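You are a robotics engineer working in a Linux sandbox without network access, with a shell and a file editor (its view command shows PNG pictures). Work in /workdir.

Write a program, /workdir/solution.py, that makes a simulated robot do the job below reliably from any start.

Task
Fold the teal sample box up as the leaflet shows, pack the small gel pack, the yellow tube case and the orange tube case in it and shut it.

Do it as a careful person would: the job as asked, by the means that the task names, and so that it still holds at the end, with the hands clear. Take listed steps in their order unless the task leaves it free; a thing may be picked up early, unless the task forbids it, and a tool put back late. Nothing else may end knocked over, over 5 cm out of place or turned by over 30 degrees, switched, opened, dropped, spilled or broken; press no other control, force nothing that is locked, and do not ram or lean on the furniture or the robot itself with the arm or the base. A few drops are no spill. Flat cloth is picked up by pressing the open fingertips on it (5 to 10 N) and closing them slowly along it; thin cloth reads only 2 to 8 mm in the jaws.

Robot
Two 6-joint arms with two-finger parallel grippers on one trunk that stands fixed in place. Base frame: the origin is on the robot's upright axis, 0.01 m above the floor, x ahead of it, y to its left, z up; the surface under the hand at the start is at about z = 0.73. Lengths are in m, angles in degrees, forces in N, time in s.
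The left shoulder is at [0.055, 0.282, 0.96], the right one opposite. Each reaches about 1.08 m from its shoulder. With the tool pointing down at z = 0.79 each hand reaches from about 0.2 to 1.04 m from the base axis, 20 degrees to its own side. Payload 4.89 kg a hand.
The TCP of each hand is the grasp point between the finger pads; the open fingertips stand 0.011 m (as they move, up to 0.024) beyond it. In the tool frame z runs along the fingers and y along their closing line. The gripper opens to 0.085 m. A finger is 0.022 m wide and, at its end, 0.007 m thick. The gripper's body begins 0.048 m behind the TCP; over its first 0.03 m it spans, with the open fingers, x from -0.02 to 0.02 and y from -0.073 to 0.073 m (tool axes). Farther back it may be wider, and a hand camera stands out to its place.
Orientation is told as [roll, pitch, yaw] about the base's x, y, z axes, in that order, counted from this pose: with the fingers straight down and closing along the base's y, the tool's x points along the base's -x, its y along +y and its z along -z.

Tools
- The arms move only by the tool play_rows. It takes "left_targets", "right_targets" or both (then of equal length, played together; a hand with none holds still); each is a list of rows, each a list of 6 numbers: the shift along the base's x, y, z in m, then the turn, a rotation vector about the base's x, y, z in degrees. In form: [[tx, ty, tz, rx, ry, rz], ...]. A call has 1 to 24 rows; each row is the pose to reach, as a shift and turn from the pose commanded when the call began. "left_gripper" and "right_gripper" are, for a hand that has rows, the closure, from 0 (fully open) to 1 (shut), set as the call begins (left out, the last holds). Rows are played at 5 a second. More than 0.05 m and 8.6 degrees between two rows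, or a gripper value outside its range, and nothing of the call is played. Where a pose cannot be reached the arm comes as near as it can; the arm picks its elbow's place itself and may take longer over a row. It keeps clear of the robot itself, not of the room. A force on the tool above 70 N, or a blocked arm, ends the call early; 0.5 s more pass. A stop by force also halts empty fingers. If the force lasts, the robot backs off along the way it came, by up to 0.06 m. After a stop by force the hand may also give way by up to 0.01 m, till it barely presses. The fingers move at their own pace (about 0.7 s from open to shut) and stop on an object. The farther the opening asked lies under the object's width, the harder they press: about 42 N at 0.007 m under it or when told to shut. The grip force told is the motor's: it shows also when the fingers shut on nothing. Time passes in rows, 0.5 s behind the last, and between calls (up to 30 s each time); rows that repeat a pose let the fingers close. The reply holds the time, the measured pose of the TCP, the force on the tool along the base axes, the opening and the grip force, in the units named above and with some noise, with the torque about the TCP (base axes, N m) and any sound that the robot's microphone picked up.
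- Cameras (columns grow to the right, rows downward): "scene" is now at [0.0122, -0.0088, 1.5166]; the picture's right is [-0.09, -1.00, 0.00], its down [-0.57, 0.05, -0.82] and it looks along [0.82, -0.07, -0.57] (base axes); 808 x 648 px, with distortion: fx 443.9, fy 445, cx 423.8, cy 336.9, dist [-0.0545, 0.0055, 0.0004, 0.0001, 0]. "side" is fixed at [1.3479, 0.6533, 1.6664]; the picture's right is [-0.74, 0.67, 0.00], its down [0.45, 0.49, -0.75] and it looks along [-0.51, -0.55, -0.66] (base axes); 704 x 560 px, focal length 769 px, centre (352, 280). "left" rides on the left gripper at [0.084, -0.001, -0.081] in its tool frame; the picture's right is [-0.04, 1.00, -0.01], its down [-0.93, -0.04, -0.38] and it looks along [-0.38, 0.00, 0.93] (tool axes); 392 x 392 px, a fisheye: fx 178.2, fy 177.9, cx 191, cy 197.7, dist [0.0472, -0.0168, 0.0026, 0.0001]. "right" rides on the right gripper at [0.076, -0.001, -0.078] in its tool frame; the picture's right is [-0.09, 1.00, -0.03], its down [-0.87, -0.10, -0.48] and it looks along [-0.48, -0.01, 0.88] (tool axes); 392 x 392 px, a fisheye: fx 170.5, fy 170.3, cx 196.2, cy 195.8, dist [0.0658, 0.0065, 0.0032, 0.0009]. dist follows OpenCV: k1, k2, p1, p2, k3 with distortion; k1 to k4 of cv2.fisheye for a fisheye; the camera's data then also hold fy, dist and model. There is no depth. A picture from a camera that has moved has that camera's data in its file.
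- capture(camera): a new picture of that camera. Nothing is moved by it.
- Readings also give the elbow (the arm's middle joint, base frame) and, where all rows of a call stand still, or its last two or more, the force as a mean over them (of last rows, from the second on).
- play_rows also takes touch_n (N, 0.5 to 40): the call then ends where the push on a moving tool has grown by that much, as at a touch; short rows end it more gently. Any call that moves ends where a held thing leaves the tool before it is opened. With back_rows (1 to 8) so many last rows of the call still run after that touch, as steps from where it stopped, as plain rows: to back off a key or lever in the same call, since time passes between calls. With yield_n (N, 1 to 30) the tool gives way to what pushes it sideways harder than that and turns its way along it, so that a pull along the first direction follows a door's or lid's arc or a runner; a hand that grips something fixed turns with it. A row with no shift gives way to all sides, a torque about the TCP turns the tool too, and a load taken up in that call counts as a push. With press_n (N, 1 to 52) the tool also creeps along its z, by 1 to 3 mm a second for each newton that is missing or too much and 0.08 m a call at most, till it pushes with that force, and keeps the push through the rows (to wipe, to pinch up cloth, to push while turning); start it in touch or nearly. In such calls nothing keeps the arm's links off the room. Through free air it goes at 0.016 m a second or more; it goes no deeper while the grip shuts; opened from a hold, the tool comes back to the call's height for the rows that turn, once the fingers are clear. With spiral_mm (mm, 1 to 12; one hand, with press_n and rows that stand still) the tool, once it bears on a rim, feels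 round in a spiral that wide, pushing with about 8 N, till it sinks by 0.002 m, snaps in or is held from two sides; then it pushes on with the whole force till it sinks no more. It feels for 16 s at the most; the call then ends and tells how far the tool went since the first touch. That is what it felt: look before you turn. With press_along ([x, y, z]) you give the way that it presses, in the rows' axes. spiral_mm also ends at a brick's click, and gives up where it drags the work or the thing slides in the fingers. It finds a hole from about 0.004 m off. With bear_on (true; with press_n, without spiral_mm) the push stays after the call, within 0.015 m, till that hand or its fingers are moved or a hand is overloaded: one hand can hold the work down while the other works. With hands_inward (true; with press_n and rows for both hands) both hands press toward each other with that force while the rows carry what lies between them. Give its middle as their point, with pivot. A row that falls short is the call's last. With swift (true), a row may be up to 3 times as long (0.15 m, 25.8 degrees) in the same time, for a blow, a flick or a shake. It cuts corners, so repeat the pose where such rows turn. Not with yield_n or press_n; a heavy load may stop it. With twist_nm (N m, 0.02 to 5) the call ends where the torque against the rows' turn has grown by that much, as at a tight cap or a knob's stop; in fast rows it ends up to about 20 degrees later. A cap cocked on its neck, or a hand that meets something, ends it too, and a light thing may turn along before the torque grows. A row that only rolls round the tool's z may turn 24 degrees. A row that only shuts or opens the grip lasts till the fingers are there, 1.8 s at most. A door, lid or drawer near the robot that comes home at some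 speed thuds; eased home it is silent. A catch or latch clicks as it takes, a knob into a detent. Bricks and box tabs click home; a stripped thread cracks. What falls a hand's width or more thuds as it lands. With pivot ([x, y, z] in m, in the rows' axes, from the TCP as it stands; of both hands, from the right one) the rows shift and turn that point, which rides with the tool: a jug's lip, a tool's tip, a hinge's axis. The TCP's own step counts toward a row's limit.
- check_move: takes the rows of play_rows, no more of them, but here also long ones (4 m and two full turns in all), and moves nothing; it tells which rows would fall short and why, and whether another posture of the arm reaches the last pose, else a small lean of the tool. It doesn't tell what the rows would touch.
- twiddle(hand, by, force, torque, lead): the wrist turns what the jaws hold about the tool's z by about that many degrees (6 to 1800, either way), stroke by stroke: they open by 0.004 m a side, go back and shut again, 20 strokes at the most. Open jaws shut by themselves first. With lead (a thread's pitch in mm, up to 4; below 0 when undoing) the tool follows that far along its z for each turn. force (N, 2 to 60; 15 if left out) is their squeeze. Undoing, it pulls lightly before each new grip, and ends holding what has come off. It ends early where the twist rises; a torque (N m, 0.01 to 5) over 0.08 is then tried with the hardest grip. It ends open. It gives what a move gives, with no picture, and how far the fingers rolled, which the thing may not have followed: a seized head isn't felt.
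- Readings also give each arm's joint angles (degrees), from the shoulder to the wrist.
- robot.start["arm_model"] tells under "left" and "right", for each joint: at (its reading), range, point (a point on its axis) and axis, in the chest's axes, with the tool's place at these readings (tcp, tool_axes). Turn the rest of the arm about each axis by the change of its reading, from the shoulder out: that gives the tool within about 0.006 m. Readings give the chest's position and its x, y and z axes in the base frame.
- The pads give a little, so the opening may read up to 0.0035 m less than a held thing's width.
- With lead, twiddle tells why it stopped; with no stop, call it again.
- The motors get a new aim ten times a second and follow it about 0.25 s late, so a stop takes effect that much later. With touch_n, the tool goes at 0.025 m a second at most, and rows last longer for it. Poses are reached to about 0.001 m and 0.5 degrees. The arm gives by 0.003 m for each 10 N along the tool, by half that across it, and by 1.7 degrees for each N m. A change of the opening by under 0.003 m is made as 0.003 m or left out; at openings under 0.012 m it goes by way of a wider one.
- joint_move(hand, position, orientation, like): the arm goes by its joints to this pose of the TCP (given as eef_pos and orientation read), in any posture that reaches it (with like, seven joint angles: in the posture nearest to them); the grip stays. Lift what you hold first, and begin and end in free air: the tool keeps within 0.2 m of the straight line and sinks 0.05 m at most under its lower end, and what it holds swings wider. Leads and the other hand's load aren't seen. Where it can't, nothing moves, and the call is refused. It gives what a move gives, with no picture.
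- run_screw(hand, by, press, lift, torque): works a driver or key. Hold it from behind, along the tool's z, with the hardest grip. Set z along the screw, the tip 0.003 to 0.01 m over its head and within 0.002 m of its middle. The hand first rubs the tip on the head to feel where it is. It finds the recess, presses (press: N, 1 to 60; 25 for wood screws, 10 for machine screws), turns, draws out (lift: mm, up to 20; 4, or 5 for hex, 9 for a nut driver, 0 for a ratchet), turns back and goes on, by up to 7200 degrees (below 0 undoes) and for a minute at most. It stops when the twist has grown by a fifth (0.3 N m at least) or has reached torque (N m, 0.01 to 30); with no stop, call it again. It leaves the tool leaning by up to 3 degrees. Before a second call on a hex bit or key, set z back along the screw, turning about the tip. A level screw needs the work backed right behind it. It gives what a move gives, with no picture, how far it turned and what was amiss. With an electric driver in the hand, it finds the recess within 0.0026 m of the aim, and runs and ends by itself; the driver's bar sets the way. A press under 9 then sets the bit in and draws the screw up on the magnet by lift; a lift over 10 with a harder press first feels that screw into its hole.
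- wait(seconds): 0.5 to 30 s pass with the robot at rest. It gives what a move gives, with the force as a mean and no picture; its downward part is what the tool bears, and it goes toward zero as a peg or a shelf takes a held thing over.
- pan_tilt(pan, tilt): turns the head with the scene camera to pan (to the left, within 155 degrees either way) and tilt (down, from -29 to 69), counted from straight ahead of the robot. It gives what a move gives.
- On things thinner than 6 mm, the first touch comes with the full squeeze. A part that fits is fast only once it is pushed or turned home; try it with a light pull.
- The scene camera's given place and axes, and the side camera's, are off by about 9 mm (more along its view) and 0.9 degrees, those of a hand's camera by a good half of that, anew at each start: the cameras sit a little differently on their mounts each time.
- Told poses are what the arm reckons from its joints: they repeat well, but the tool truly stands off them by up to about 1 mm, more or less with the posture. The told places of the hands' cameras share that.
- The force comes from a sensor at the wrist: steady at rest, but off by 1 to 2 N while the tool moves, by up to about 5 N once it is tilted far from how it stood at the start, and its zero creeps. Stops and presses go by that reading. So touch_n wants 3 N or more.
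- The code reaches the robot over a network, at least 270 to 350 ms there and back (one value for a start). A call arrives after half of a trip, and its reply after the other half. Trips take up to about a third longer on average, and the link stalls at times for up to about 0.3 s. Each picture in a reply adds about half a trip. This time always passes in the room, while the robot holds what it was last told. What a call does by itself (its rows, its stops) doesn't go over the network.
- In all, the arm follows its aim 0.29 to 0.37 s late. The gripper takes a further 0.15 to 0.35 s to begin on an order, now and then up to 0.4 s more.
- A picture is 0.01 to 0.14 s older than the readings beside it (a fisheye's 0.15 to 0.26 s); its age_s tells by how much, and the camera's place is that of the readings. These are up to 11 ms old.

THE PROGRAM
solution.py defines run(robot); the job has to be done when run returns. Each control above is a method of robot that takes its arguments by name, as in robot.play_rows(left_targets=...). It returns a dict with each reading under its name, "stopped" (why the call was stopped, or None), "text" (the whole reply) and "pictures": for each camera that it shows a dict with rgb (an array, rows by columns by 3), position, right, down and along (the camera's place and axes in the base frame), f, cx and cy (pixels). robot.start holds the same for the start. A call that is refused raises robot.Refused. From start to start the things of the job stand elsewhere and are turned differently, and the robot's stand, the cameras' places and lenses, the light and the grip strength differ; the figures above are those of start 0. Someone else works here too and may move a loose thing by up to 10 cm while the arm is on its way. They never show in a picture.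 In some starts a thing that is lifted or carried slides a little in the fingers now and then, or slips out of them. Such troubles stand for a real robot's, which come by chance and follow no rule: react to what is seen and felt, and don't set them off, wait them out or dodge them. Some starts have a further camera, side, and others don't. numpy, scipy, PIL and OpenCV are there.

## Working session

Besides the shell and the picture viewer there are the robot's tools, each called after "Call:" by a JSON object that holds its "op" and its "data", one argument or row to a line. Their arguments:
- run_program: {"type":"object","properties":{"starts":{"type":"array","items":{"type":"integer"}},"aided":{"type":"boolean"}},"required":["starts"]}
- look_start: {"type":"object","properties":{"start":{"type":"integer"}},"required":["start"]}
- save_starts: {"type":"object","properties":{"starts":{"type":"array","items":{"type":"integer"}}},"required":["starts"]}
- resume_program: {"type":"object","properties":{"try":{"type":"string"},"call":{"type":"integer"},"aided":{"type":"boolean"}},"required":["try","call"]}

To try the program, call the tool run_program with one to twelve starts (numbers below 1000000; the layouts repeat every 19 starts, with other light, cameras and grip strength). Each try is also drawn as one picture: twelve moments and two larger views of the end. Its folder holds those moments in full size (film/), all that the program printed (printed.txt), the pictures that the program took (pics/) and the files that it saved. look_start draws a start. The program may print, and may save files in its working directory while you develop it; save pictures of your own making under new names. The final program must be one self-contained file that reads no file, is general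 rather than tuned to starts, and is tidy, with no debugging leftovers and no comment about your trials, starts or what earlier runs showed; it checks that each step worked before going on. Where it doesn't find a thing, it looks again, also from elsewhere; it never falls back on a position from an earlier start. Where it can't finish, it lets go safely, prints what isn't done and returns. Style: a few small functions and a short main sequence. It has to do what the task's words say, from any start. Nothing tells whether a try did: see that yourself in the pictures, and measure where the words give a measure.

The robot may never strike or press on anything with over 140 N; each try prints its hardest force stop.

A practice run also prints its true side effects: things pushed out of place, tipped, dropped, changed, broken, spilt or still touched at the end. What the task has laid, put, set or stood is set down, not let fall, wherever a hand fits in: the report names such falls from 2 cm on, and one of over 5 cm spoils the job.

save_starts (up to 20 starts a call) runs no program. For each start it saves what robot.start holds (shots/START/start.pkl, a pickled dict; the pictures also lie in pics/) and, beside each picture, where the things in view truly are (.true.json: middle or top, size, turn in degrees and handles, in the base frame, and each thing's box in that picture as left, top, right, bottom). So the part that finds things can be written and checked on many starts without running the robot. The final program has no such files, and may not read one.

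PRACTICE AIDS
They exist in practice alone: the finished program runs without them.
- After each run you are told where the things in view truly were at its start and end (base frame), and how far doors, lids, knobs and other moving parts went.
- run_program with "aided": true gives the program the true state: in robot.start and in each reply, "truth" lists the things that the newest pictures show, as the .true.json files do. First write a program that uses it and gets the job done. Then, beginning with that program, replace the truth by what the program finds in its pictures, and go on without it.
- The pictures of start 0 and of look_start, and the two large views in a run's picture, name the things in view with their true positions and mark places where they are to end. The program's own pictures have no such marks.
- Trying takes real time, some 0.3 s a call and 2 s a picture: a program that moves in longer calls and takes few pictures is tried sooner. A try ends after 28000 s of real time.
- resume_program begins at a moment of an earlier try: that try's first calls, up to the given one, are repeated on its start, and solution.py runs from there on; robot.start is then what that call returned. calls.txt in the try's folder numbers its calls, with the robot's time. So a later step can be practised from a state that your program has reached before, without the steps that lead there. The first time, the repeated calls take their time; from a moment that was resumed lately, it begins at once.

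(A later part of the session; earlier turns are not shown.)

```bash
cd /workdir && cat src/d_fold.py
```

```text
# ---------------------------------------------------------------- folding

def aside(A, s, u=0):
    return A.pose((u, 160 * s, 100), stance(s))


def look_from_aside(A, s, outline):
    A.move({s: [aside(A, s)]}, rest=2)
    look(A, outline)


def too_far(A, s, u, v):
    """By how much a wrist over this place would be beyond easy reach; v counts toward the hand's own side."""
    return norm(from_shoulder(s, A.home.world((u, s * v, 0)))) - 885


def far_hand(A):
    """The hand that best reaches behind the lid."""
    return min(HANDS, key=lambda s: too_far(A, s, 285, 150))


def hold(A, s, u, v, newtons=45):
    """Presses the card onto the table."""
    A.bear(s, A.pose((u, s * v, 3), stance(s, 24), -Z), newtons)


def fold_plane(A, s, hinge, out, lean=0):
    """Poses with the edge of the fingers that faces a crease so far out from it and so high."""
    R = stance(s, 0, -lean) if out[1] else tool(0, s * lean)
    return lambda far, z: A.pose(vec(*hinge, z - 1.5 * out[0]) + far * out, R, -out - Z)


def lift_edge(A, s, at, length):
    """Slides the fingers against a flat panel's cut edge and takes it up. Tells how far off the edge was met."""
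    edge, r, off = at(length, 0)[0], length - 7, 0
    for _ in range(6):
        A.move({s: [at(length + 8, 75), (*at(length + 8, 8), 25), (*at(length + 8, -2), 5)]})
        for _ in range(3):
            A.move({s: [at(off + r, -2)]}, step=4)
            expected, off = off, (A.measured(s)[0] - edge) @ (at(length + 1, 0)[0] - edge)
            if off > expected - 2:
                break
        heights = [z for z in (2, 6, 12, 20, 28, 45, 60) if z < 0.8 * r] + [0.85 * r]
        A.move({s: [at(off + np.sqrt(r * r - z * z), z) for z in heights]})
        if norm(A.felt(s, [at(off + r, 0.7 * length), at(off + length + 5, length / 2)])) > 1.8:
            return off + 1
    raise Trouble("a panel does not come up")


def crease(A, s, plane, length, end, dwell=2):
    """Raises a panel and bends it on to the angle end, from which it springs back by about half."""
    def push(angles):
        r = length - 9.5
        return [at(length * c + 1.5 * n, length * n - 9.5) if c > 0.01 else at(r * c + 1.5 * n, 1.5 + r * n - 1.5 * c)
                for c, n in map(cs, angles)]

    off = lift_edge(A, s, plane, length)
    at = lambda far, z: plane(far + off, z)
    A.move({s: [at(length + 5, length / 6)] + push((25, 40, 55, 70, *np.linspace(90, end, 6)))}, rest=dwell)
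    check(norm(A.felt(s, push(np.linspace(end, 0.55 * end, 5)) + [at(35, 35)])) > 1.5, "a panel has not been folded")
    A.move({s: [at(35, 75)]})


def fold_ear(A, s, way):
    """Turns a side's back ear (way 1) in square, or its front ear (-1) so that it will lean on the front wall."""
    def push(angles):
        for angle in angles:
            c, n = cs(angle)
            off, z = 1.5 + 11 * abs(c) + 9 * abs(n), np.interp(angle, (40, 100, 130, 170), (10, 24, 24, 12))
            yield at(58 + r * c + off * n, 95 - r * n + off * c, z, np.interp(angle, (50, 90), (18, 0)))

    back = np.clip(too_far(A, s, 105 * way, 50) / 5, 0, 14)
    at = lambda u, v, z, lean=0: A.pose((way * u, s * v, z), stance(s, lean, -back))
    r, end = (34, 165) if way > 0 else (38, 125)
    for _ in range(3):
        look_from_aside(A, s, ENDS)
        A.move({s: [at(58 + r, 135, 65, 18), at(58 + r, 135, 10, 18), *push(range(-10, 91, 20))]}, step=30)
        if way * A.felt(s, [at(98, 66, 24)])[0] < -0.45:
            A.move({s: list(push(np.linspace(90, end, 5)))}, step=15, rest=3)
            return A.move({s: [at(25, 58, 25), at(25, 62, 75)]}, step=35)
        A.rise(s)
    raise Trouble("an ear does not turn in")


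def fold_sides(A, s):
    """Raises both sides and turns their four ears in; hand s is left holding the box down."""
    for holder, v in ((s, 15), (-s, 42)):
        hold(A, holder, 0, v)
        A.rise(-holder)
        look_from_aside(A, -holder, ENDS)
        crease(A, -holder, fold_plane(A, -holder, (0, -91.5 * holder), -holder * Y), 45, 158, dwell=28)
    for way in (-1, 1):
        fold_ear(A, s, way)
    hold(A, s, 40, 15)
    A.rise(-s)
    for way in (-1, 1):
        fold_ear(A, -s, way)


def front_point(wall, roll, r):
    """A point on the inner wall's outer face, r from its crease, for angles of the front wall and of its roll."""
    along = lambda angle: vec(-cs(angle)[0], cs(angle)[1])
    return (vec(-61.5, 1.5) + 45 * along(wall) + 7 * along(wall + roll / 2)
            + r * along(wall + roll) + 1.5 * along(wall + roll - 90))


def pinch_side(A, s):
    at = lambda v, z: A.pose((15, s * v, z), tool(180))
    A.rise(s)
    A.move({s: [at(60, 80), at(97, 65), (*at(97, 8), 25)]}, opening=40)
    A.move({s: [at(91.5, 6)]}, step=3, opening=0, rest=4)
    check(0.001 < A.read(s, "width") < 0.007, "the side is not in the fingers")


def roll_front(A, s):
    """Hand s raises the front wall and rolls it over the ears, while the other hand keeps a side upright."""
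    push = lambda u, z, away=-8, face=X: A.pose((u, 11 * s, z - 2), stance(s, 10, away), face - Z)
    raising = lambda *angles: [push(*front_point(a, min(15, 2 * a - 30), 44) - (0, 19)) for a in angles]
    look_from_aside(A, s, ENDS)
    lift_edge(A, s, fold_plane(A, s, (-61.5, 0), -X), 95)
    A.move({s: [push(-165, 45), (*push(-165, 9), 20)] + raising(17, 25, 35, 45, 55, 65, 75, 85)})
    check(A.felt(s, raising(70, 55, 40))[0] > 0.6, "the front wall has not been raised")
    pinch_side(A, -s)
    A.move({s: raising(55, 70, 85)})
    A.move({s: [push(*front_point(90, roll, 26)) for roll in (35, 55, 75, 90)]}, step=4)
    A.move({s: [push(*p, -X) for p in ((-32.5, 48, 0), (-31, 42, 5), (-31.5, 35, 10), (-34, 28, 15))]}, step=3)


def leave_side(A, s):
    """Lets go of the side and goes round to the front, with the fingers open."""
    A.grip(s, 20)
    A.move({s: [A.pose((15, 91.5 * s, 58), tool(180, 8 * s))]})
    A.move({s: [A.pose((0, 160 * s, 80), tool(-150 * s, 12 * s)), A.pose((-90, 160 * s, 80), stance(s)),
                A.pose((-130, 90 * s, 70), tool(-20 * s, 0, -22))]}, opening=50)


def lock_front(A, s):
    """Hand s pushes the inner wall upright against the other hand, then presses its tabs into the floor's slots."""
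    inside = lambda u, z, away=22: A.pose((u, 10 * s, z), stance(s, 22, away), -X - Z)
    outside = lambda u, z: A.pose((u, 5 * s, z), tool(0, 0, -30), X)
    A.clicks = 0
    A.move({s: [inside(u, z, 8) for u, z in ((-33, 20), (-36, 11), (-37, 5), (-37, -2))]}, step=3)
    leave_side(A, -s)
    for far, newtons in ((76, 20), (84, 30), (90, 40)):
        A.move({-s: [outside(-100, 40), (*outside(-72, 20), 12), (*outside(-61, 20), 4)]})
        A.move({s: [inside(-42, 4), inside(-66, 7), inside(-far, 7)]}, step=3, rest=2)
        A.move({s: [inside(-42, 8)]}, step=8, rest=2)
        A.move({s: [inside(-38, 75)], -s: [outside(-110, 40)]})
        A.bear(s, A.pose((-57, 10 * s, 48), stance(s, 22, 8), -Z), newtons)
        A.rise(s)
        if A.clicks >= 2:
            return A.rise(-s, 90)
        A.move({s: [inside(-25, 75), (*inside(-25, 4), 20)]})
    raise Trouble("the inner wall's tabs do not click home")


def round_front_wall(A, s, z, tipped=0):
    hinge = vec(61.5, 0, 1.5)
    return A.pose(hinge + turn(Y, tipped) @ (vec(-58, 0, z) - hinge), stance(s, 22, tipped))


def take_tray(A, s, tipped=0):
    A.move({s: [round_front_wall(A, s, 80, tipped), (*round_front_wall(A, s, 19, tipped), 25)]}, opening=36)
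    check(7.5 < A.grip(s, 6) < 13, "the front wall is not in the fingers")


def put_tray(A, s, nearer):
    """Slides the tray till it stands so much nearer than the flat box lay, and lets go of it."""
    A.box = A.home.moved(-nearer, 0, 0)
    A.move({s: [round_front_wall(A, s, 21)]}, step=15)
    A.grip(s, 30)
    A.rise(s)
    A.grip(s, 0)


def fold_back_wall(A, s):
    """With the lid held down, hand s tips the tray up about the back wall's crease and lets it back to rest."""
    at = lambda angle, r: A.pose((61.5 - r * cs(angle)[0], 5 * s, 1.5 + r * cs(angle)[1]), tool(0, 24 * s), X - Z)
    for r in (123.5, 122, 120.5):
        A.move({s: [at(28, 160)]}, rest=4)
        look(A, tray_outline)
        way = [(*at(15, 136), 20), (*at(16, r), 4)] + [at(angle, r) for angle in (16, 18, 22, *range(29, 102, 8))]
        tipped = norm(A.felt(s, way)) > 3
        A.move({s: [at(angle, r + 2) for angle in range(95, 46, -8)] + [at(47, 165)]})
        if tipped:
            return A.move({s: [aside(A, s, -40)]})
    raise Trouble("the back wall does not fold")


def fold_lid(A, s):
    """Folds the back wall, the wings so far that they stay square, and the flap less, so that it will grip."""
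    wing = lambda hand: crease(A, hand, fold_plane(A, hand, (172, 87 * hand), hand * Y, 15), 36, 185)
    hold(A, -s, 168, 21)
    fold_back_wall(A, s)
    wing(s)
    crease(A, s, fold_plane(A, s, (220, 21 * s), X, 28), 36, 110)
    hold(A, s, 172, 45)
    A.rise(-s)
    wing(-s)
    take_tray(A, -s, tipped=35)
    A.rise(s)
    A.move({s: [aside(A, s, 100)]})
    A.move({-s: [round_front_wall(A, -s, 21, tipped) for tipped in range(30, -1, -6)]})


def fold_box(A):
    home = A.home
    s = 1 if home.yaw > np.degrees(np.arctan2(home.origin[1], home.origin[0])) else -1  # its wrist can turn right round
    fold_sides(A, s)
    roll_front(A, -s)
    lock_front(A, -s)
    A.move({hand: [aside(A, hand, -40)] for hand in HANDS}, opening=0, rest=2)
    look(A, tray_outline)
    s = far_hand(A)
    take_tray(A, s)
    put_tray(A, s, np.clip(max(too_far(A, s, 285, 150), too_far(A, -s, 165, 116)), 85, 125))
    fold_lid(A, s)
    put_tray(A, -s, np.clip(too_far(A, s, 205, 135), 65, 100))
```

```bash
cd /workdir && cat src/e_pack.py src/f_shut.py src/g_main.py src/c_look.py
```

```text
# ---------------------------------------------------------------- packing

def over(A, frame, height):
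    """The pose that grips a thing lying at a frame, raised by a height."""
    return A.pose((0, 0, 5 + height), tool(), frame=frame)


def sightings(A, name, camera):
    """What a camera takes for this thing between the table's front edge and the leaflet."""
    seen = spot(View(A, camera), name, A.box.origin[2], A.box.origin, 480)
    return [thing for thing in seen if abs(thing.frame.origin[0] - A.home.origin[0]) < 255]


def follow(A, s, name, thing):
    """Takes a hand over a thing, again if it turns out to lie elsewhere. None if it is not there."""
    for _ in range(4):
        middle = A.box.yaw - 40 * s
        thing = thing._replace(frame=Frame(thing.frame.origin, middle + (thing.frame.yaw - middle + 90) % 180 - 90))
        p, R = over(A, thing.frame, 90)
        if norm(p - A.aim[s][0]) < 10 and A.read(s, "width") > 0.08:
            return thing
        A.move({s: [(p, R)]}, opening=85, rest=3)
        seen = spot(View(A, HANDS[s]), name, A.box.origin[2], thing.frame.origin, 180)
        if not seen:
            return None
        thing = seen[0]


def find(A, name):
    """Looks for a thing, from other places too if need be, and takes the nearer hand over it."""
    for place in ((480, 400), (640, 330), (450, 180)):
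        park(A, *place)
        for camera in A.mounts:
            for guess in sightings(A, name, camera)[:1]:
                s = 1 if A.box.local(guess.frame.origin)[1] > 0 else -1
                thing = follow(A, s, name, guess)
                if thing:
                    return s, thing
                park(A, *place)
    raise Trouble(f"the {name} is not found")


def holding(A, s):
    return A.read(s, "grasp_force") > 1 and A.read(s, "width") > 0.012


def grasp(A, s, thing):
    """Goes down round a thing and shuts the fingers just far enough to hold it. True if they do."""
    A.move({s: [over(A, thing.frame, 50)]}, opening=thing.width + 10, rest=2)
    if not A.move({s: [over(A, thing.frame, 0)]}, touch_n=5):
        for opening in np.arange(thing.width - 5, 12, -3.5):
            A.grip(s, opening)
            if A.read(s, "grasp_force") > 3.5:
                return True
    return False


def set_down(A, s, place):
    """Lowers what a hand holds till it lies at a place. False if the hand has lost it."""
    if holding(A, s) and not A.move({s: [over(A, place, 8)]}, touch_n=5):
        A.move({s: [over(A, place, -0.5)]}, step=2, touch_n=4)
    return holding(A, s)


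def release(A, s, width):
    A.grip(s, width)
    A.rise(s, 95)


def corners(thing):
    return thing.frame.world([(a * thing.length / 2, b * thing.width / 2, 0) for a, b in product((1, -1), repeat=2)])


def make_room(A):
    """Moves things aside that lie where the fingers have to come down beside the flat box."""
    places = A.box.world([(u, s * v, 0) for s in HANDS for u, v in ((-96, 135), (0, 156), (60, 140), (92, 140))])

    def in_the_way(thing, shift=0 * Y, margin=16):
        gaps = abs(thing.frame.local(places - shift))[:, :2] - (thing.length / 2, thing.width / 2)
        return (gaps < margin).all(1).any()

    park(A)
    for name in THINGS:
        for _ in range(3):
            if not any(map(in_the_way, sightings(A, name, "scene")[:1])):
                break
            s, thing = find(A, name)
            shift = next(d for d in np.outer(range(0, 200, 5), s * A.box.axes[:, 1]) if not in_the_way(thing, d, 26))
            if grasp(A, s, thing):
                place = Frame(thing.frame.origin + shift, thing.frame.yaw)
                A.move({s: [over(A, thing.frame, 8), over(A, place, 8)]}, step=10)
                set_down(A, s, place)
            release(A, s, thing.width + 10)
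            park(A)


def carry_in(A, s, thing, place):
    """Brings a gripped thing round the raised lid and sets it down in the tray. False if it slips out on the way."""
    u, v, _ = A.box.local(thing.frame.origin)
    v = 185 * s if abs(v) > 95 else v
    way = thing.frame, A.box.moved(u, v, thing.frame.yaw - A.box.yaw), A.box.moved(5, v, 0)
    if A.move({s: [over(A, frame, 62) for frame in way] + [over(A, place(), 59)]}, step=25, rest=2):
        return False
    look(A, tray_outline)
    return not A.move({s: [over(A, place(), 59)]}, step=25) and set_down(A, s, place())


def pack_one(A, name, lane):
    """Lays a thing lengthwise in the tray, at the v that lane gives for its width, and tells that width."""
    for _ in range(6):
        s, thing = find(A, name)
        place = lambda: Frame(A.box.world((5, lane(thing.width), 3)), A.box.yaw)
        done = grasp(A, s, thing) and carry_in(A, s, thing, place)
        release(A, s, thing.width + 4)
        A.grip(s, 85)
        look(A, tray_outline)
        for laid in spot(View(A, HANDS[s]), name, A.box.origin[2] + 3, A.box.origin, 150)[:1]:
            u, v, _ = place().local(corners(laid)).T
            if done and max(abs(u)) < 52 and max(abs(v)) < thing.width / 2 + 6:
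                return thing.width
    raise Trouble(f"the {name} does not come to lie in the box")


def pack(A):
    """One thing goes to each side, clear of the wings' way, and the last one between them."""
    first, second, third = THINGS
    left = pack_one(A, first, lambda width: 76 - width / 2)
    right = pack_one(A, second, lambda width: width / 2 - 76)
    pack_one(A, third, lambda width: (right - left) / 2)


# ---------------------------------------------------------------- shutting

def lid_point(lid, r, flap=0, down=0):
    """A point on the outer face, r along the lid and then down the flap, with the back wall upright."""
    along = lambda angle: vec(-cs(angle)[1], 0, cs(angle)[0])
    return vec(61.5, 0, 46.5) + r * along(lid) + down * along(lid + flap) + 1.5 * along(lid + flap - 90)


def on_lid(A, s, lid, r=45):
    away = np.interp(lid, (0, 30, 68, 90), (0, 22, 22, 0))
    return A.pose(lid_point(lid, r) + 22 * s * Y, tool(0, 25 * s, away), -X - Z)


def in_front(A, s, u, z):
    return A.pose((u, 8 * s, z), tool(0, 20 * s, -35), -X - Z)


def swing_lid(A, s):
    """Hand s brings the lid over till its wings are between the sides, while the other holds the tray down."""
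    behind = lambda u, z: A.pose((u, 22 * s, z), tool(0, 25 * s, -5), -X - Z)
    A.move({s: [A.pose((120, 170 * s, 190), tool(0, 25 * s))], -s: [in_front(A, -s, -58, 110)]}, opening=0, rest=2)
    look(A, tray_outline)
    A.bear(-s, in_front(A, -s, -58.5, 48), 22)
    A.move({s: [behind(222, 165), (*behind(222, 45), 25)]})
    A.move({s: [behind(61.5 + 160 * c, 160 * n - 30) for c, n in map(cs, (28, 36, 45, 55, 65, 75, 85, 90))]})
    A.move({s: [on_lid(A, s, lid, max(85 - lid, 45)) for lid in (10, 20, 30, 40, 48)]}, step=8, rest=2)
    check(norm(A.force(s)) < 15, "a wing has not gone inside")
    A.rise(-s, 65)
    A.move({-s: [in_front(A, -s, -110, 70)]})


def tuck_flap(A, s):
    """The other hand bends the flap in while hand s lowers the lid. True if it passes inside the front wall."""
    def on_flap(lid, flap, down):
        return A.pose(lid_point(lid, 113.5, flap, down) - 8 * s * Y, tool(0, -20 * s, -20), X - Z)

    A.move({-s: [in_front(A, -s, -110, 110)]})
    A.move({s: [on_lid(A, s, lid) for lid in (56, 65)]}, step=8)
    A.move({-s: [on_flap(62, 15, 26)] + [(*on_flap(62, flap, 26), 6) for flap in (35, 50)]})
    for press, *flap in ((66, 62, 65, 26), (68, 62, 80, 25), (69, 62, 95, 24), (70, 62, 108, 24), (70, 62, 120, 24),
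                         (75, 67, 120, 24), (79, 71, 120, 24), (83, 74, 118, 23)):
        A.move({s: [on_lid(A, s, press)], -s: [on_flap(*flap)]})
    A.move({-s: [in_front(A, -s, -110, 70)]})
    A.move({s: [on_lid(A, s, lid) for lid in (86, 90, 94)]}, step=3, rest=5)
    return norm(A.force(s)) < 8


def shut_box(A):
    s = far_hand(A)
    park(A)
    swing_lid(A, s)
    for _ in range(3):
        tucked = tuck_flap(A, s)
        A.rise(s, 100)
        A.wait(4)
        if A.felt(s, [(*on_lid(A, s, 85), 6)])[2] < 2.3 and tucked:
            return
        A.move({s: [on_lid(A, s, lid) for lid in (75, 65, 56, 48)]}, step=8)
    raise Trouble("the lid does not stay shut")


# ---------------------------------------------------------------- the job

def withdraw(A):
    """Sets down what is still held and takes both hands clear."""
    for s in HANDS:
        if holding(A, s):
            A.move({s: [(A.aim[s][0] - 80 * Z, A.aim[s][1])]}, step=3, touch_n=4)
        if A.read(s, "width") > 0.001:
            A.grip(s, 1000 * A.read(s, "width") + 12)
        A.rise(s, 180)
    park(A)


def run(robot):
    A = Arms(robot)
    steps = [("finding the box", survey), ("making room", make_room), ("folding the box", fold_box),
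             ("packing it", pack), ("shutting it", shut_box)]
    try:
        while steps:
            steps[0][1](A)
            steps.pop(0)
    except (Trouble, robot.Refused) as trouble:
        print(f"Stopped because {trouble}. Not done: {', '.join(name for name, _ in steps)}.")
    try:
        withdraw(A)
    except (Trouble, robot.Refused) as trouble:
        print(f"The hands could not be taken clear: {trouble}.")
def park(A, x=480, y=400):
    """Takes both hands high and to the sides, out of the head camera's view of the table."""
    base = Frame((0, 0, 0), 0)
    A.move({s: [A.pose((x, y * s, 960), stance(s), frame=base)] for s in HANDS}, opening=0, rest=2)


def survey(A):
    """Finds the flat box, feels for the table's height and works out how the three cameras sit."""
    for tilt in (47, 52, 42):
        A.robot.pan_tilt(pan=0, tilt=tilt)
        park(A)
        A.mounts.update({camera: np.zeros(6) for camera in A.mounts})
        A.box = search_box(View(A, "scene"), Frame((700, 0, A.box.origin[2]), 0), BLANK, 264, 54)
        A.move({1: [A.pose((0, 0, 50), stance(1))]}, rest=1)
        if not A.move({1: [A.pose((0, 0, -21), stance(1))]}, step=3, touch_n=4):
            continue
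        A.box.origin[2] = A.measured(1)[0][2] - FINGER_END[2] - 3
        A.rise(1)
        park(A)
        views = [View(A, "scene")]
        A.box = search_box(views[0], A.box, BLANK, 120, 30)
        for yaw in (-90, 45):
            A.move({s: [A.pose((50, 145 * s, 150), tool(yaw * s))] for s in HANDS}, rest=3)
            views += [View(A, camera) for camera in HANDS.values()]
        if fit_box(A, views, BLANK, (60, 40, 25, 15, 9, 6, 5), list(A.mounts)):
            A.home = A.box
            return
    raise Trouble("the flat box is not found")


def look(A, outline):
    """Brings the box's place up to date."""
    for _ in range(2):
        last, views = A.box, [View(A, camera) for camera in A.mounts]
        if fit_box(A, views, outline, (16, 9, 5)):
            return
        A.box = search_box(views[0], last, outline, 132, 36)
        if fit_box(A, views, outline, (20, 12, 7, 5)):
            return
        A.box = last
    raise Trouble("the box is lost from sight")
```

```bash
cd /workdir && cat src/b_vision.py src/dev.py mk.sh lg.sh; ls runs | tail -30
```

```text
# ---------------------------------------------------------------- seeing

# Colours are told by g, the logarithm of green over red, by b, that of blue over green, and by the green's strength.
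THINGS = {
    "small gel pack": lambda g, b, light: (0.45 * g < b) & (b < 3 * g) & (g + b > 0.26),
    "yellow tube case": lambda g, b, light: (np.maximum(b / 2, -0.3) < g) & (g < -b / 5) & (b < -0.1 - 16 / light),
    "orange tube case": lambda g, b, light: (g < np.clip(b / 1.8, -0.36, -0.15)) & (b < 0) & (light > 60),
}
BLUR = 0.8  # how far a colour seems to reach beyond its thing
MOUNT_ERROR = {"scene": (9, 0.9), "left": (5, 0.5), "right": (5, 0.5)}
Thing = namedtuple("Thing", "frame length width")


def teal(g, b, light):
    return (abs(b) < 0.36 * g) * np.clip((g - 0.1) / 0.3, 0, 1)


def edge_points(*lines):
    """Points and outward normals along lines (u, v, u, v, z) that have the card on their right."""
    points, normals = [], []
    for u0, v0, u1, v1, z in lines:
        length = np.hypot(u1 - u0, v1 - v0)
        n = int(length / 7) + 2
        points += list(np.linspace((u0, v0, z), (u1, v1, z), n))
        normals += [vec(v0 - v1, u1 - u0, 0) / length] * n
    return np.array(points), np.array(normals)


def flat_outline(*lines):
    """The outline of card that lies flat, from the lines of its left half; it is the same for any eye."""
    edges = edge_points(*[(*line, 3) for line in lines], *[(u1, -v1, u0, -v0, 3) for u0, v0, u1, v1 in lines])
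    return lambda eye: edges


def tray_outline(eye):
    """The outline of the tray's three walls: the foot of those that face the eye, the top of the others."""
    left, right = [(91.3, 1.5) if s * eye[1] > 93 else (88.5, 46.5) for s in HANDS]
    return edge_points((-61.5, -84, -61.5, 84, 1.5 if eye[0] < -63 else 47),
                       (-50, left[0], 50, *left), (50, -right[0], -50, -right[0], right[1]))


LID_LINES = (160, 123, 195, 123), (202.3, 114, 209.5, 95), (226, 79, 250, 72), (256, 64, 256, 4)
FRONT_LINES = (-156.4, 4, -156.4, 28), (-156.4, 73, -156.4, 80), (-150, 87, -124, 88)
SIDE_LINES = (-116.3, 100, -116.3, 120), (-94, 135, -62, 135), (-54, 136.5, 54, 136.5), (64, 134.5, 88, 134.5)
ENDS = flat_outline(*LID_LINES, *FRONT_LINES)
BLANK = flat_outline(*LID_LINES, *FRONT_LINES, *SIDE_LINES)


class View:
    """A picture without its colour cast, and the camera that took it."""

    def __init__(self, A, camera):
        self.camera, self.mounts = camera, A.mounts
        self.data = A.robot.capture(camera=camera)["pictures"][camera]
        rgb = np.asarray(self.data["rgb"], float) + 20
        tint, self.light = np.diff(np.log(rgb)), rgb[..., 1]
        grey = (norm(tint, axis=2) < 0.3) & (self.light > 90)
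        self.tint = np.moveaxis(tint - np.median(tint[grey], axis=0), -1, 0)

    def eye(self):
        """The camera's place and axes, with the error of its mount taken out."""
        axes = np.column_stack([self.data[k] for k in ("right", "down", "along")])
        error = self.mounts[self.camera]
        return 1000 * vec(*self.data["position"]) + axes @ error[:3], axes @ turn(error[3:], 1)

    def sees(self, colour, points):
        """How surely, from 0 to 1, the picture shows this colour at points of the base frame."""
        c, (eye, axes) = self.data, self.eye()
        x, y, z = np.moveaxis((points - eye) @ axes, -1, 0)
        r = np.hypot(x, y) + 1e-9
        t, k = (np.arctan2(r, z), c["dist"]) if c["model"] == "fisheye" else (r / z, c["dist"][:2])
        scale = t * np.polyval([*k[::-1], 1], t * t) / r
        pixels = c["fy"] * y * scale + c["cy"], c["f"] * x * scale + c["cx"]
        return map_coordinates(colour(*self.tint, self.light).astype(float), pixels, order=1)


def search_box(view, box, outline, reach, spin):
    """The place near box at which the outline has most teal inside it and least outside."""
    points, normals = (part[::2] for part in outline(box.local(view.eye()[0])))
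    shifts = np.arange(-reach, reach + 1, 12)
    places = [box.moved(*step) for step in product(shifts, shifts, np.arange(-spin, spin + 1, 6))]
    card = view.sees(teal, np.array([place.world([points - 10 * normals, points + 10 * normals]) for place in places]))
    return places[np.argmax((card[:, 0] * (1 - card[:, 1])).sum(1))]


def edge_rays(view, box, outline, width):
    """Where the teal ends within width of the outline: the outline's points and normals, and rays to those ends."""
    eye, axes = view.eye()
    points, normals = outline(box.local(eye))
    card = view.sees(teal, box.world(points + np.linspace(-width, width, 33)[:, None, None] * normals))
    beyond = width * (2 * (card > 0.5).mean(0) - 1) - BLUR
    rays = box.world(points + normals * beyond[:, None]) - eye
    clear = (card[:3].min(0) > 0.6) & (card[-3:].max(0) < 0.2) & (-rays[:, 2] > 0.5 * norm(rays, axis=1))
    return points[clear], normals[clear], rays[clear] @ axes


def fit_box(A, views, outline, widths, cameras=()):
    """Fits the box's place, and the mounts of these cameras, to the outline. True if enough of it fits."""
    def misses(x):
        A.box, out = first.moved(*x[:3]), []
        A.mounts.update({c: e * np.repeat(MOUNT_ERROR[c], 3) for c, e in zip(cameras, x[3:].reshape(-1, 6))})
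        for view, (points, normals, rays) in zip(views, found):
            eye, axes = view.eye()
            eye, rays = A.box.local(eye), rays @ axes.T @ A.box.axes
            out += [((eye + rays * (points - eye)[:, 2:] / rays[:, 2:] - points) * normals).sum(1)]
        return np.concatenate(out + [x[:3] / 100, x[3:]])

    first, x = A.box, np.zeros(3 + 6 * len(cameras))
    for width in widths:
        found = [edge_rays(view, A.box, outline, width) for view in views]
        x = least_squares(misses, x, loss="cauchy", f_scale=width / 5).x
        miss = misses(x)[:-len(x)]
    fitting = np.concatenate([normals for _, normals, _ in found])[abs(miss) < 2]
    return len(fitting) > 0.7 * len(miss) and (fitting[:, :2] ** 2).sum(0).min() > (54 if cameras else 12)


def spot(view, name, table, near, reach):
    """The things of this one's colour and size that the view shows within reach of a place, likeliest first."""
    steps = np.arange(-reach, reach, 1.5)
    grid = np.stack(np.broadcast_arrays(near[0] + steps[:, None], near[1] + steps, table + 19), -1)
    mask = cv2.morphologyEx(np.uint8(view.sees(THINGS[name], grid) > 0.5), cv2.MORPH_OPEN, np.ones((5, 5)))
    count, labels = cv2.connectedComponents(cv2.dilate(mask, cv2.getStructuringElement(cv2.MORPH_ELLIPSE, (31, 31))))
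    eye, found = view.eye()[0], []
    for label in range(1, count):
        top = cv2.convexHull(np.float32(grid[(labels == label) & (mask > 0), :2]))
        foot = np.float32(eye[:2] + (top - eye[:2]) * (eye[2] - table - 2) / (eye[2] - table - 19))
        area, shape = cv2.intersectConvexConvex(top, foot)
        if area > 900:
            middle, sides, yaw = cv2.minAreaRect(shape)
            if 50 < max(sides) < 105 and 18 < min(sides) < 60:
                found += [Thing(Frame((*middle, table), yaw + 90 * (sides[1] > sides[0])), max(sides), min(sides))]
    return sorted(found, key=lambda t: abs(t.length - 76) + abs(t.width - 38) + norm(t.frame.origin - near) / 15)




# ---- development only
import inspect, json
LOG = open('log.txt', 'w'); AIMS = open('aims.txt', 'w')
def log(*a): print(*a, file=LOG, flush=True)
SHORT = {'left side':'LS','right side':'RS','left front ear':'LFE','right front ear':'RFE','left back ear':'LBE','right back ear':'RBE','front wall':'FW','wall top':'WT','inner wall':'IW','back wall':'BW','lid':'LID','left lid wing':'LW','right lid wing':'RW','lid flap':'FL'}
PTS = {('', 'centre'):(0,0),(' left side','pivot'):(0,91.5),(' right side','pivot'):(0,-91.5),(' front wall','pivot'):(-61.5,0),(' back wall','pivot'):(61.5,0)}
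LIDPTS = {(' lid','centre'):(163.4,0),(' lid','pivot'):(106.5,0),(' lid flap','pivot'):(220,0),(' left lid wing','pivot'):(163.4,87),(' right lid wing','pivot'):(163.4,-87)}
KNOWN = ('stops so far','time_s','left_','right_','chest','head pan','left joints','right joints')
def things(r): return {t['name']: t for t in r.get('truth', [])}
def true_frame(r, pts=PTS):
    th = things(r)
    ks = [k for k in pts if 'teal sample box' + k[0] in th]
    if len(ks) < 2: return None
    a = np.array([[*pts[k], 1.5] for k in ks]); b = 1000 * np.array([th['teal sample box' + k[0]][k[1]] for k in ks])
    P, Q = a - a.mean(0), b - b.mean(0)
    yaw = np.degrees(np.arctan2((P[:,0]*Q[:,1]-P[:,1]*Q[:,0]).sum(), (P[:,:2]*Q[:,:2]).sum()))
    return Frame(b.mean(0) - turn(Z, yaw) @ a.mean(0), yaw)
def fmt(v, d=1): return '(' + ' '.join('%.*f' % (d, x) for x in v) + ')'
PREV = {}; BOTH = ('lock_front',)
def caller():
    fs = [f for f in inspect.stack()[2:8] if not f.function.startswith(('_', '<'))]
    return '/'.join(f.function for f in fs[:2][::-1]) if fs[0].function in ('felt', 'grip', 'bear', 'rise', 'look') else fs[0].function
def show(A, note, hands):
    r = A.reply; th = things(r); b = th.get('teal sample box')
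    bs = '' if not b else 'box%s y%.0f t%.0f' % (fmt(A.box.local(1000 * np.array(b['centre'])), 0), (b['yaw'] + 180 - A.box.yaw) % 180 - 90, b['tilt'])
    bs = bs.replace('-0', '0')
    if PREV.get('bs') == bs: bs = ''
    elif bs: PREV['bs'] = bs
    now = {v: round(th['teal sample box ' + k]['now']) for k, v in SHORT.items() if 'teal sample box ' + k in th}
    ch = ' '.join('%s%d' % kv for kv in now.items() if abs(PREV.get(kv[0], 0) - kv[1]) > 1); PREV.update({k: v for k, v in now.items() if abs(PREV.get(k, 0) - v) > 1})
    def hand(s):
        p, R = A.measured(s); w = 1000 * A.read(s, 'width')
        return '%s%s F%s%s' % (HANDS[s][0].upper(), fmt(A.box.local(p + 24 * R[:, 2]), 0), fmt(A.force(s)), ' w%.1f g%.0f' % (w, A.read(s, 'grasp_force')) if w > 0.5 else '')
    log('%5.1f %s' % (r['time_s'], note), *map(hand, hands), bs, ch, *[l[:400 if 'reach' in l else 130].replace('the force on the tool changed by as much as was asked; the commanded pose now lies', 'touch') for l in r['text'].splitlines() if not l.startswith(KNOWN)])
def state(A):
    d = {k: v for k, v in vars(A).items() if isinstance(v, (int, float))}
    print(json.dumps([A.reply['time_s'], dict(d, aim=[x.tolist() for s in HANDS for x in A.aim[s][:2]], box=[A.box.origin.tolist(), float(A.box.yaw)], home=[A.home.origin.tolist(), float(A.home.yaw)], mounts={k: v.tolist() for k, v in A.mounts.items()})]), file=AIMS, flush=True)
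_move, _felt, _fit, _spot, _init = Arms.move, Arms.felt, fit_box, spot, Arms.__init__
def _m(A, ways, *a, **k):
    try: return _move(A, ways, *a, **k)
    finally: show(A, caller(), [s for s in HANDS if s in ways or caller() in BOTH]); state(A)
def _f(A, *a):
    f = _felt(A, *a); log('      felt', fmt(f, 2)); return f
def _b(A, views, outline, widths, cameras=()):
    last = A.box; ok = _fit(A, views, outline, widths, cameras)
    T = true_frame(A.reply, PTS if outline is tray_outline else {**PTS, **LIDPTS}); c = (0, 0, 0)
    def stat(v):
        points, normals, rays = edge_rays(v, A.box, outline, 5); eye, axes = v.eye()
        eye, rays = A.box.local(eye), rays @ axes.T @ A.box.axes
        good = abs(((eye + rays * (points - eye)[:, 2:] / rays[:, 2:] - points) * normals).sum(1)) < 2
        return '%.0f+%.0f/%d' % (*(normals[good, :2] ** 2).sum(0), len(points))
    log('      fit', ok, *map(stat, views), 'moved', fmt([*(last.local(A.box.world(c)) - c)[:2], A.box.yaw - last.yaw]), 'ERR ' + fmt([*(T.local(A.box.world(c)) - c), A.box.yaw - T.yaw]) if T else '', *[fmt(A.mounts[c]) for c in cameras])
    if False and not cameras and (not ok or T and norm((T.local(A.box.world(c)) - c)[:2]) > 3):
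        A.box = Frame((*T.origin[:2], last.origin[2]), T.yaw) if T else last; ok = True; log('      OVERRIDE')
    state(A)
    return ok
def _s(view, name, *a):
    f = _spot(view, name, *a); t = things(CUR[0].reply).get(name)
    log('      spot', view.camera, name[:3], *['%s y%.0f %.0fx%.1f' % (fmt(CUR[0].box.local(q.frame.origin)[:2], 0), (q.frame.yaw - CUR[0].box.yaw + 90) % 180 - 90, q.length, q.width) for q in f],
        'ERR ' + fmt(f[0].frame.local(1000 * np.array(t['centre']))) + (' y%.1f %s' % ((t['yaw'] - f[0].frame.yaw + 45) % 90 - 45, fmt(1000 * np.array(t['size']), 0)) if 'yaw' in t else '') if t and f else '')
    return f
CUR = []
def _i(A, robot):
    _init(A, robot); CUR[:] = [A]
    if STATE:
        v = [np.array(x) for x in STATE['aim']]
        vars(A).update(STATE); A.home = Frame(*STATE['home'])
        A.aim, A.box, A.mounts = {1: (v[0], v[1]), -1: (v[2], v[3])}, Frame(*STATE['box']), {k: np.array(x) for k, x in STATE['mounts'].items()}
Arms.move, Arms.felt, fit_box, spot, Arms.__init__ = _m, _f, _b, _s, _i
#!/bin/bash
# mk.sh [extra.py [RUN TIME]] : dev build; mk.sh final : clean build
cd /workdir
if [ "$1" = final ]; then cat src/[a-z]_*.py > solution.py; else
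(cat src/[a-z]_*.py; python3 dev/state.py $2 $3; cat src/dev.py; [ -f "$1" ] && cat $1) > solution.py; fi
python3 -m py_compile solution.py; date
#!/bin/bash
cd /workdir; date; for d in $(ls -d runs/* | tail -${1:-1}); do echo $d; cat $d/log.txt; done
044_start7
045_start0
046_start0
047_start0
048_start1
048_start10
048_start11
048_start12
048_start15
048_start16
048_start2
048_start3
048_start4
048_start7
048_start8
048_start9
049_start2
050_start2
051_start19
051_start20
051_start21
051_start23
051_start24
051_start25
051_start30
051_start32
051_start33
051_start35
051_start36
051_start37
```

```bash
cd /workdir && for s in 21 24 35; do echo "== $s"; grep -n -A200 'roll_front' runs/051_start$s/log.txt | tail -32; done; echo == 19; grep -E 'lock_front|leave_side' runs/051_start19/log.txt
```

```text
== 21
99:257.2 roll_front R(-67 0 76) F(-2.3 -2.1 -0.1)  LS76 RS74 LFE87 RFE87 FW82 WT18 IW7
100:260.5 roll_front/felt R(-135 1 51) F(-0.0 -0.9 0.0)  LFE72 RFE70 FW42 WT10 IW2
101-      felt (1.72 0.95 0.10)
102-265.1 pinch_side/rise L(42 5 77) F(-0.0 1.3 0.5)  
103-269.3 pinch_side L(15 97 8) F(0.2 0.5 -0.2) w40.0 g0  
104-271.4 pinch_side L(15 92 6) F(0.1 0.4 -0.1) w2.7 g25  LS90 LFE87
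105:273.1 roll_front R(-66 0 75) F(-1.9 -1.3 -0.7) box(3 0 2) y1 t0 LFE89 RFE88 FW85 WT14 IW4
106:276.5 roll_front R(-36 0 55) F(-0.1 0.4 7.3) box(4 0 2) y1 t0 RS84 RFE100 FW91 WT65 IW13
107:280.4 roll_front R(-24 -0 28) F(0.2 -0.4 5.8) box(3 0 2) y1 t0 RS91 RFE92 WT98 IW30
108-284.0 lock_front L(15 92 6) F(-1.5 -0.5 0.2) w2.7 g25 R(-26 0 7) F(-1.3 0.9 13.6) box(2 0 2) y0 t0 RFE90 IW56
109-286.3 leave_side/grip L(15 91 6) F(-0.4 0.5 -0.1) w20.0 g0  
110-287.6 leave_side L(15 92 58) F(0.2 0.6 -0.6) w20.0 g0  
111-292.8 leave_side L(-130 90 70) F(-0.2 -1.0 0.8) w50.0 g0  
112-295.6 lock_front L(-71 -5 15) F(-1.2 -1.8 1.3) w50.0 g0 R(-26 0 7) F(-1.3 0.6 13.5)  
113-299.9 lock_front L(-82 -6 15) F(-29.0 -0.7 4.2) w51.3 g4 R(-57 -1 9) F(29.1 -1.8 -3.2) box(-12 -1 2) y-1 t0 WT72 IW108
114-301.7 lock_front L(-70 -5 15) F(-1.1 -1.0 1.1) w50.0 g0 R(-33 1 8) F(-1.6 -1.5 1.2) box(3 0 2) y0 t0 WT78 IW101 stopped in row 6 (left hand): the held thing left the tool; the commanded pose is now the measured one
115-303.9 lock_front L(-119 -5 34) F(-0.0 -1.0 1.4) w50.0 g0 R(-30 0 76) F(-0.4 -1.4 -0.6)  
116-306.7 lock_front/bear R(-66 0 47) F(-0.5 -1.0 6.0)  FW89 WT80 IW98 heard: click, click
117-308.9 withdraw/grip L(-119 -5 34) F(-0.8 -1.8 1.4) w62.1 g0  
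118-310.9 withdraw/rise L(-119 -4 147) F(-0.4 -1.5 1.0) w62.1 g0 box(4 0 2) y0 t0  left hand out of reach, approached as far as the arm can: row 5 (row 5: the arm would meet the other arm; short by 0.006 m and 0.0 degrees)
== 24
82:215.9 roll_front L(-67 0 76) F(-1.1 0.2 -1.1) box(1 -1 1) y-1 t0 RS76 LFE88 RFE88 FW83 WT18 IW6
83:219.0 roll_front/felt L(-134 0 51) F(1.4 -0.0 -0.7)  LFE71 RFE72 FW43 WT10 IW2
84-      felt (2.21 -0.18 0.70)
85-223.7 pinch_side/rise R(41 -7 77) F(-0.8 0.6 0.3)  
86-227.8 pinch_side R(16 -97 8) F(-0.7 -0.2 0.9) w40.0 g0  
87-229.9 pinch_side R(15 -92 7) F(-2.0 -0.8 3.9) w2.9 g31 box(1 0 1) y0 t0 RS90 RFE87
88:231.5 roll_front L(-66 0 76) F(-0.8 -0.3 -1.4) box(2 0 1) y-1 t0 LFE88 RFE89 FW86 WT14
89:234.8 roll_front L(-36 0 55) F(0.8 -0.7 6.0) box(3 0 1) y-1 t0 LS85 LFE98 FW91 WT68 IW12
90:238.8 roll_front L(-25 0 28) F(1.7 -0.8 5.9) box(2 0 1) y-1 t0 LS91 LFE92 WT98 IW29
91-242.4 lock_front L(-26 0 7) F(1.7 1.1 11.7) R(15 -92 7) F(-2.0 -0.1 0.9) w2.9 g30 box(1 0 1) y0 t0 LFE90 IW55
92-244.5 leave_side/grip R(15 -92 6) F(-0.6 -0.1 0.3) w19.9 g0  
93-245.8 leave_side R(15 -92 58) F(-0.4 0.2 0.1) w19.9 g0  
94-251.0 leave_side R(-130 -90 70) F(-0.7 -0.4 0.4) w49.9 g0  
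95-253.7 lock_front L(-26 0 7) F(1.5 1.3 12.7) R(-71 5 15) F(-2.0 -0.0 0.2) w49.9 g0  
96-258.1 lock_front L(-55 2 9) F(30.7 -0.7 -5.3) R(-81 6 14) F(-29.2 -0.8 4.8) w51.2 g4 box(-10 2 1) y0 t0 WT71 IW109
97-259.9 lock_front L(-33 -0 8) F(1.0 -1.2 -1.1) R(-70 5 15) F(-0.7 -0.1 0.6) w49.9 g0 box(2 0 1) y0 t0 WT77 IW102 stopped in row 7 (right hand): the held thing left the tool; the commanded pose is now the measured one
98-261.2 lock_front L(-30 0 76) F(1.6 -1.2 -1.2) R(-119 4 34) F(-0.6 -0.2 0.0) w49.9 g0  
99-264.0 lock_front/bear L(-66 1 47) F(-0.1 -0.2 8.0) box(4 1 1) y-1 t0 WT81 IW98 heard: click, click
100-266.1 withdraw/rise L(-66 2 182) F(1.5 -0.6 -1.5)  FW89
101-268.3 withdraw/grip R(-119 5 34) F(-1.0 -0.8 0.6) w61.9 g0  
102-270.4 withdraw/rise R(-119 5 183) F(-0.8 -0.2 0.5) w61.9 g0  
103-275.1 park L(-187 367 221) F(0.4 0.1 -0.2) R(-141 -433 221) F(-0.5 0.1 0.6)  
== 35
107:266.3 roll_front R(-67 -1 77) F(-2.6 1.3 0.8)  LS76 RS75 LFE87 RFE87 FW83 WT17 IW6
108:269.6 roll_front/felt R(-135 -0 50) F(0.2 0.8 0.2)  LFE72 RFE71 FW42 WT10 IW2
109-      felt (2.51 0.53 0.00)
110-273.4 pinch_side/rise L(42 7 77) F(1.1 -0.5 0.5)  
111-277.4 pinch_side L(16 97 8) F(1.1 1.3 0.9) w40.0 g0  
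112-279.5 pinch_side L(16 92 6) F(-0.1 2.3 3.4) w3.2 g18 box(2 -1 2) y0 t0 LS90 LFE86
113:281.2 roll_front R(-66 -0 76) F(-2.0 0.1 0.2) box(2 -1 3) y0 t0 LFE89 RFE88 FW86 WT14 IW4
114:284.6 roll_front R(-36 -0 55) F(-0.4 0.5 7.9) box(4 0 2) y1 t0 RS85 RFE98 FW91 WT68 IW12
115:288.6 roll_front R(-25 -0 28) F(0.7 1.1 7.9) box(3 -1 2) y1 t0 RS91 RFE92 WT98 IW31
116-292.1 lock_front L(15 92 6) F(-0.7 0.9 0.7) w2.9 g18 R(-27 -0 7) F(-0.3 2.1 14.6) box(2 0 2) y0 t0 RFE90 IW57
117-294.2 leave_side/grip L(16 91 6) F(0.9 0.9 0.5) w20.0 g0  
118-295.6 leave_side L(15 92 58) F(-0.0 0.4 -0.1) w20.0 g0  
119-300.8 leave_side L(-129 90 70) F(1.7 -0.2 -0.2) w49.9 g0  
120-303.5 lock_front L(-70 -5 14) F(0.3 -0.5 0.3) w49.9 g0 R(-26 -0 7) F(-0.4 2.0 15.7)  
121-307.9 lock_front L(-81 -6 15) F(-30.3 -0.1 3.6) w51.9 g5 R(-56 -2 9) F(33.1 1.6 -1.2) box(-11 -3 3) y-1 t0 WT72 IW109
122-309.7 lock_front L(-70 -5 14) F(1.9 -0.3 -0.3) w49.9 g0 R(-33 -0 8) F(-1.7 1.2 4.6) box(6 0 2) y0 t0 WT77 IW102 stopped in row 6 (left hand): the held thing left the tool; the commanded pose is now the measured one
123-312.0 lock_front L(-118 -5 35) F(2.2 -0.5 0.1) w49.9 g0 R(-30 0 76) F(0.1 0.7 1.4)  
124-314.7 lock_front/bear R(-66 0 47) F(1.1 1.8 7.3) box(6 0 3) y0 t0 FW89 WT80 IW99
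125-316.9 withdraw/grip L(-118 -5 35) F(2.6 0.1 -0.3) w62.1 g0   heard: click, click
126-319.0 withdraw/rise L(-118 -5 183) F(1.9 -0.9 -0.6) w62.1 g0 box(6 0 2) y0 t0 
127-321.2 withdraw/rise R(-67 -0 183) F(-0.3 0.5 0.8)  
128-325.5 park L(-66 250 215) F(-0.2 0.5 0.0) R(-428 -465 216) F(-0.4 0.4 -0.1)  
== 19
255.8 lock_front L(-27 1 7) F(2.1 -0.2 11.3) R(14 -91 6) F(-2.3 0.1 0.7) w3.1 g19 box(1 0 2) y0 t0 LFE90 IW57
258.1 leave_side/grip R(15 -91 6) F(0.2 0.1 0.3) w20.0 g0  
259.5 leave_side R(15 -92 58) F(0.5 0.9 0.2) w20.0 g0  
264.7 leave_side R(-131 -90 70) F(1.0 1.0 0.6) w49.9 g0  
267.5 lock_front L(-27 1 7) F(1.4 -0.1 11.6) R(-71 6 14) F(-0.4 2.3 0.2) w49.9 g0  
271.9 lock_front L(-56 2 10) F(33.4 0.4 -4.4) R(-82 7 15) F(-31.0 1.3 5.6) w52.5 g5 box(-12 3 2) y1 t1 WT71 IW109
273.8 lock_front L(-34 1 9) F(0.4 -0.0 0.4) R(-71 5 14) F(0.1 1.8 0.5) w49.9 g0 box(1 0 2) y0 t0 WT77 IW102 stopped in row 7 (right hand): the held thing left the tool; the commanded pose is now the measured one
275.2 lock_front L(-30 -1 76) F(0.4 -0.2 0.4) R(-119 5 34) F(0.9 1.8 0.5) w49.9 g0  
278.1 lock_front/bear L(-64 -0 50) F(0.7 -1.3 15.0)  WT80 IW98 heard: click, click
279.5 lock_front/rise L(-65 -1 77) F(0.4 0.2 0.4)  
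281.1 lock_front/rise R(-119 5 93) F(0.6 1.5 0.0) w49.9 g0  
```

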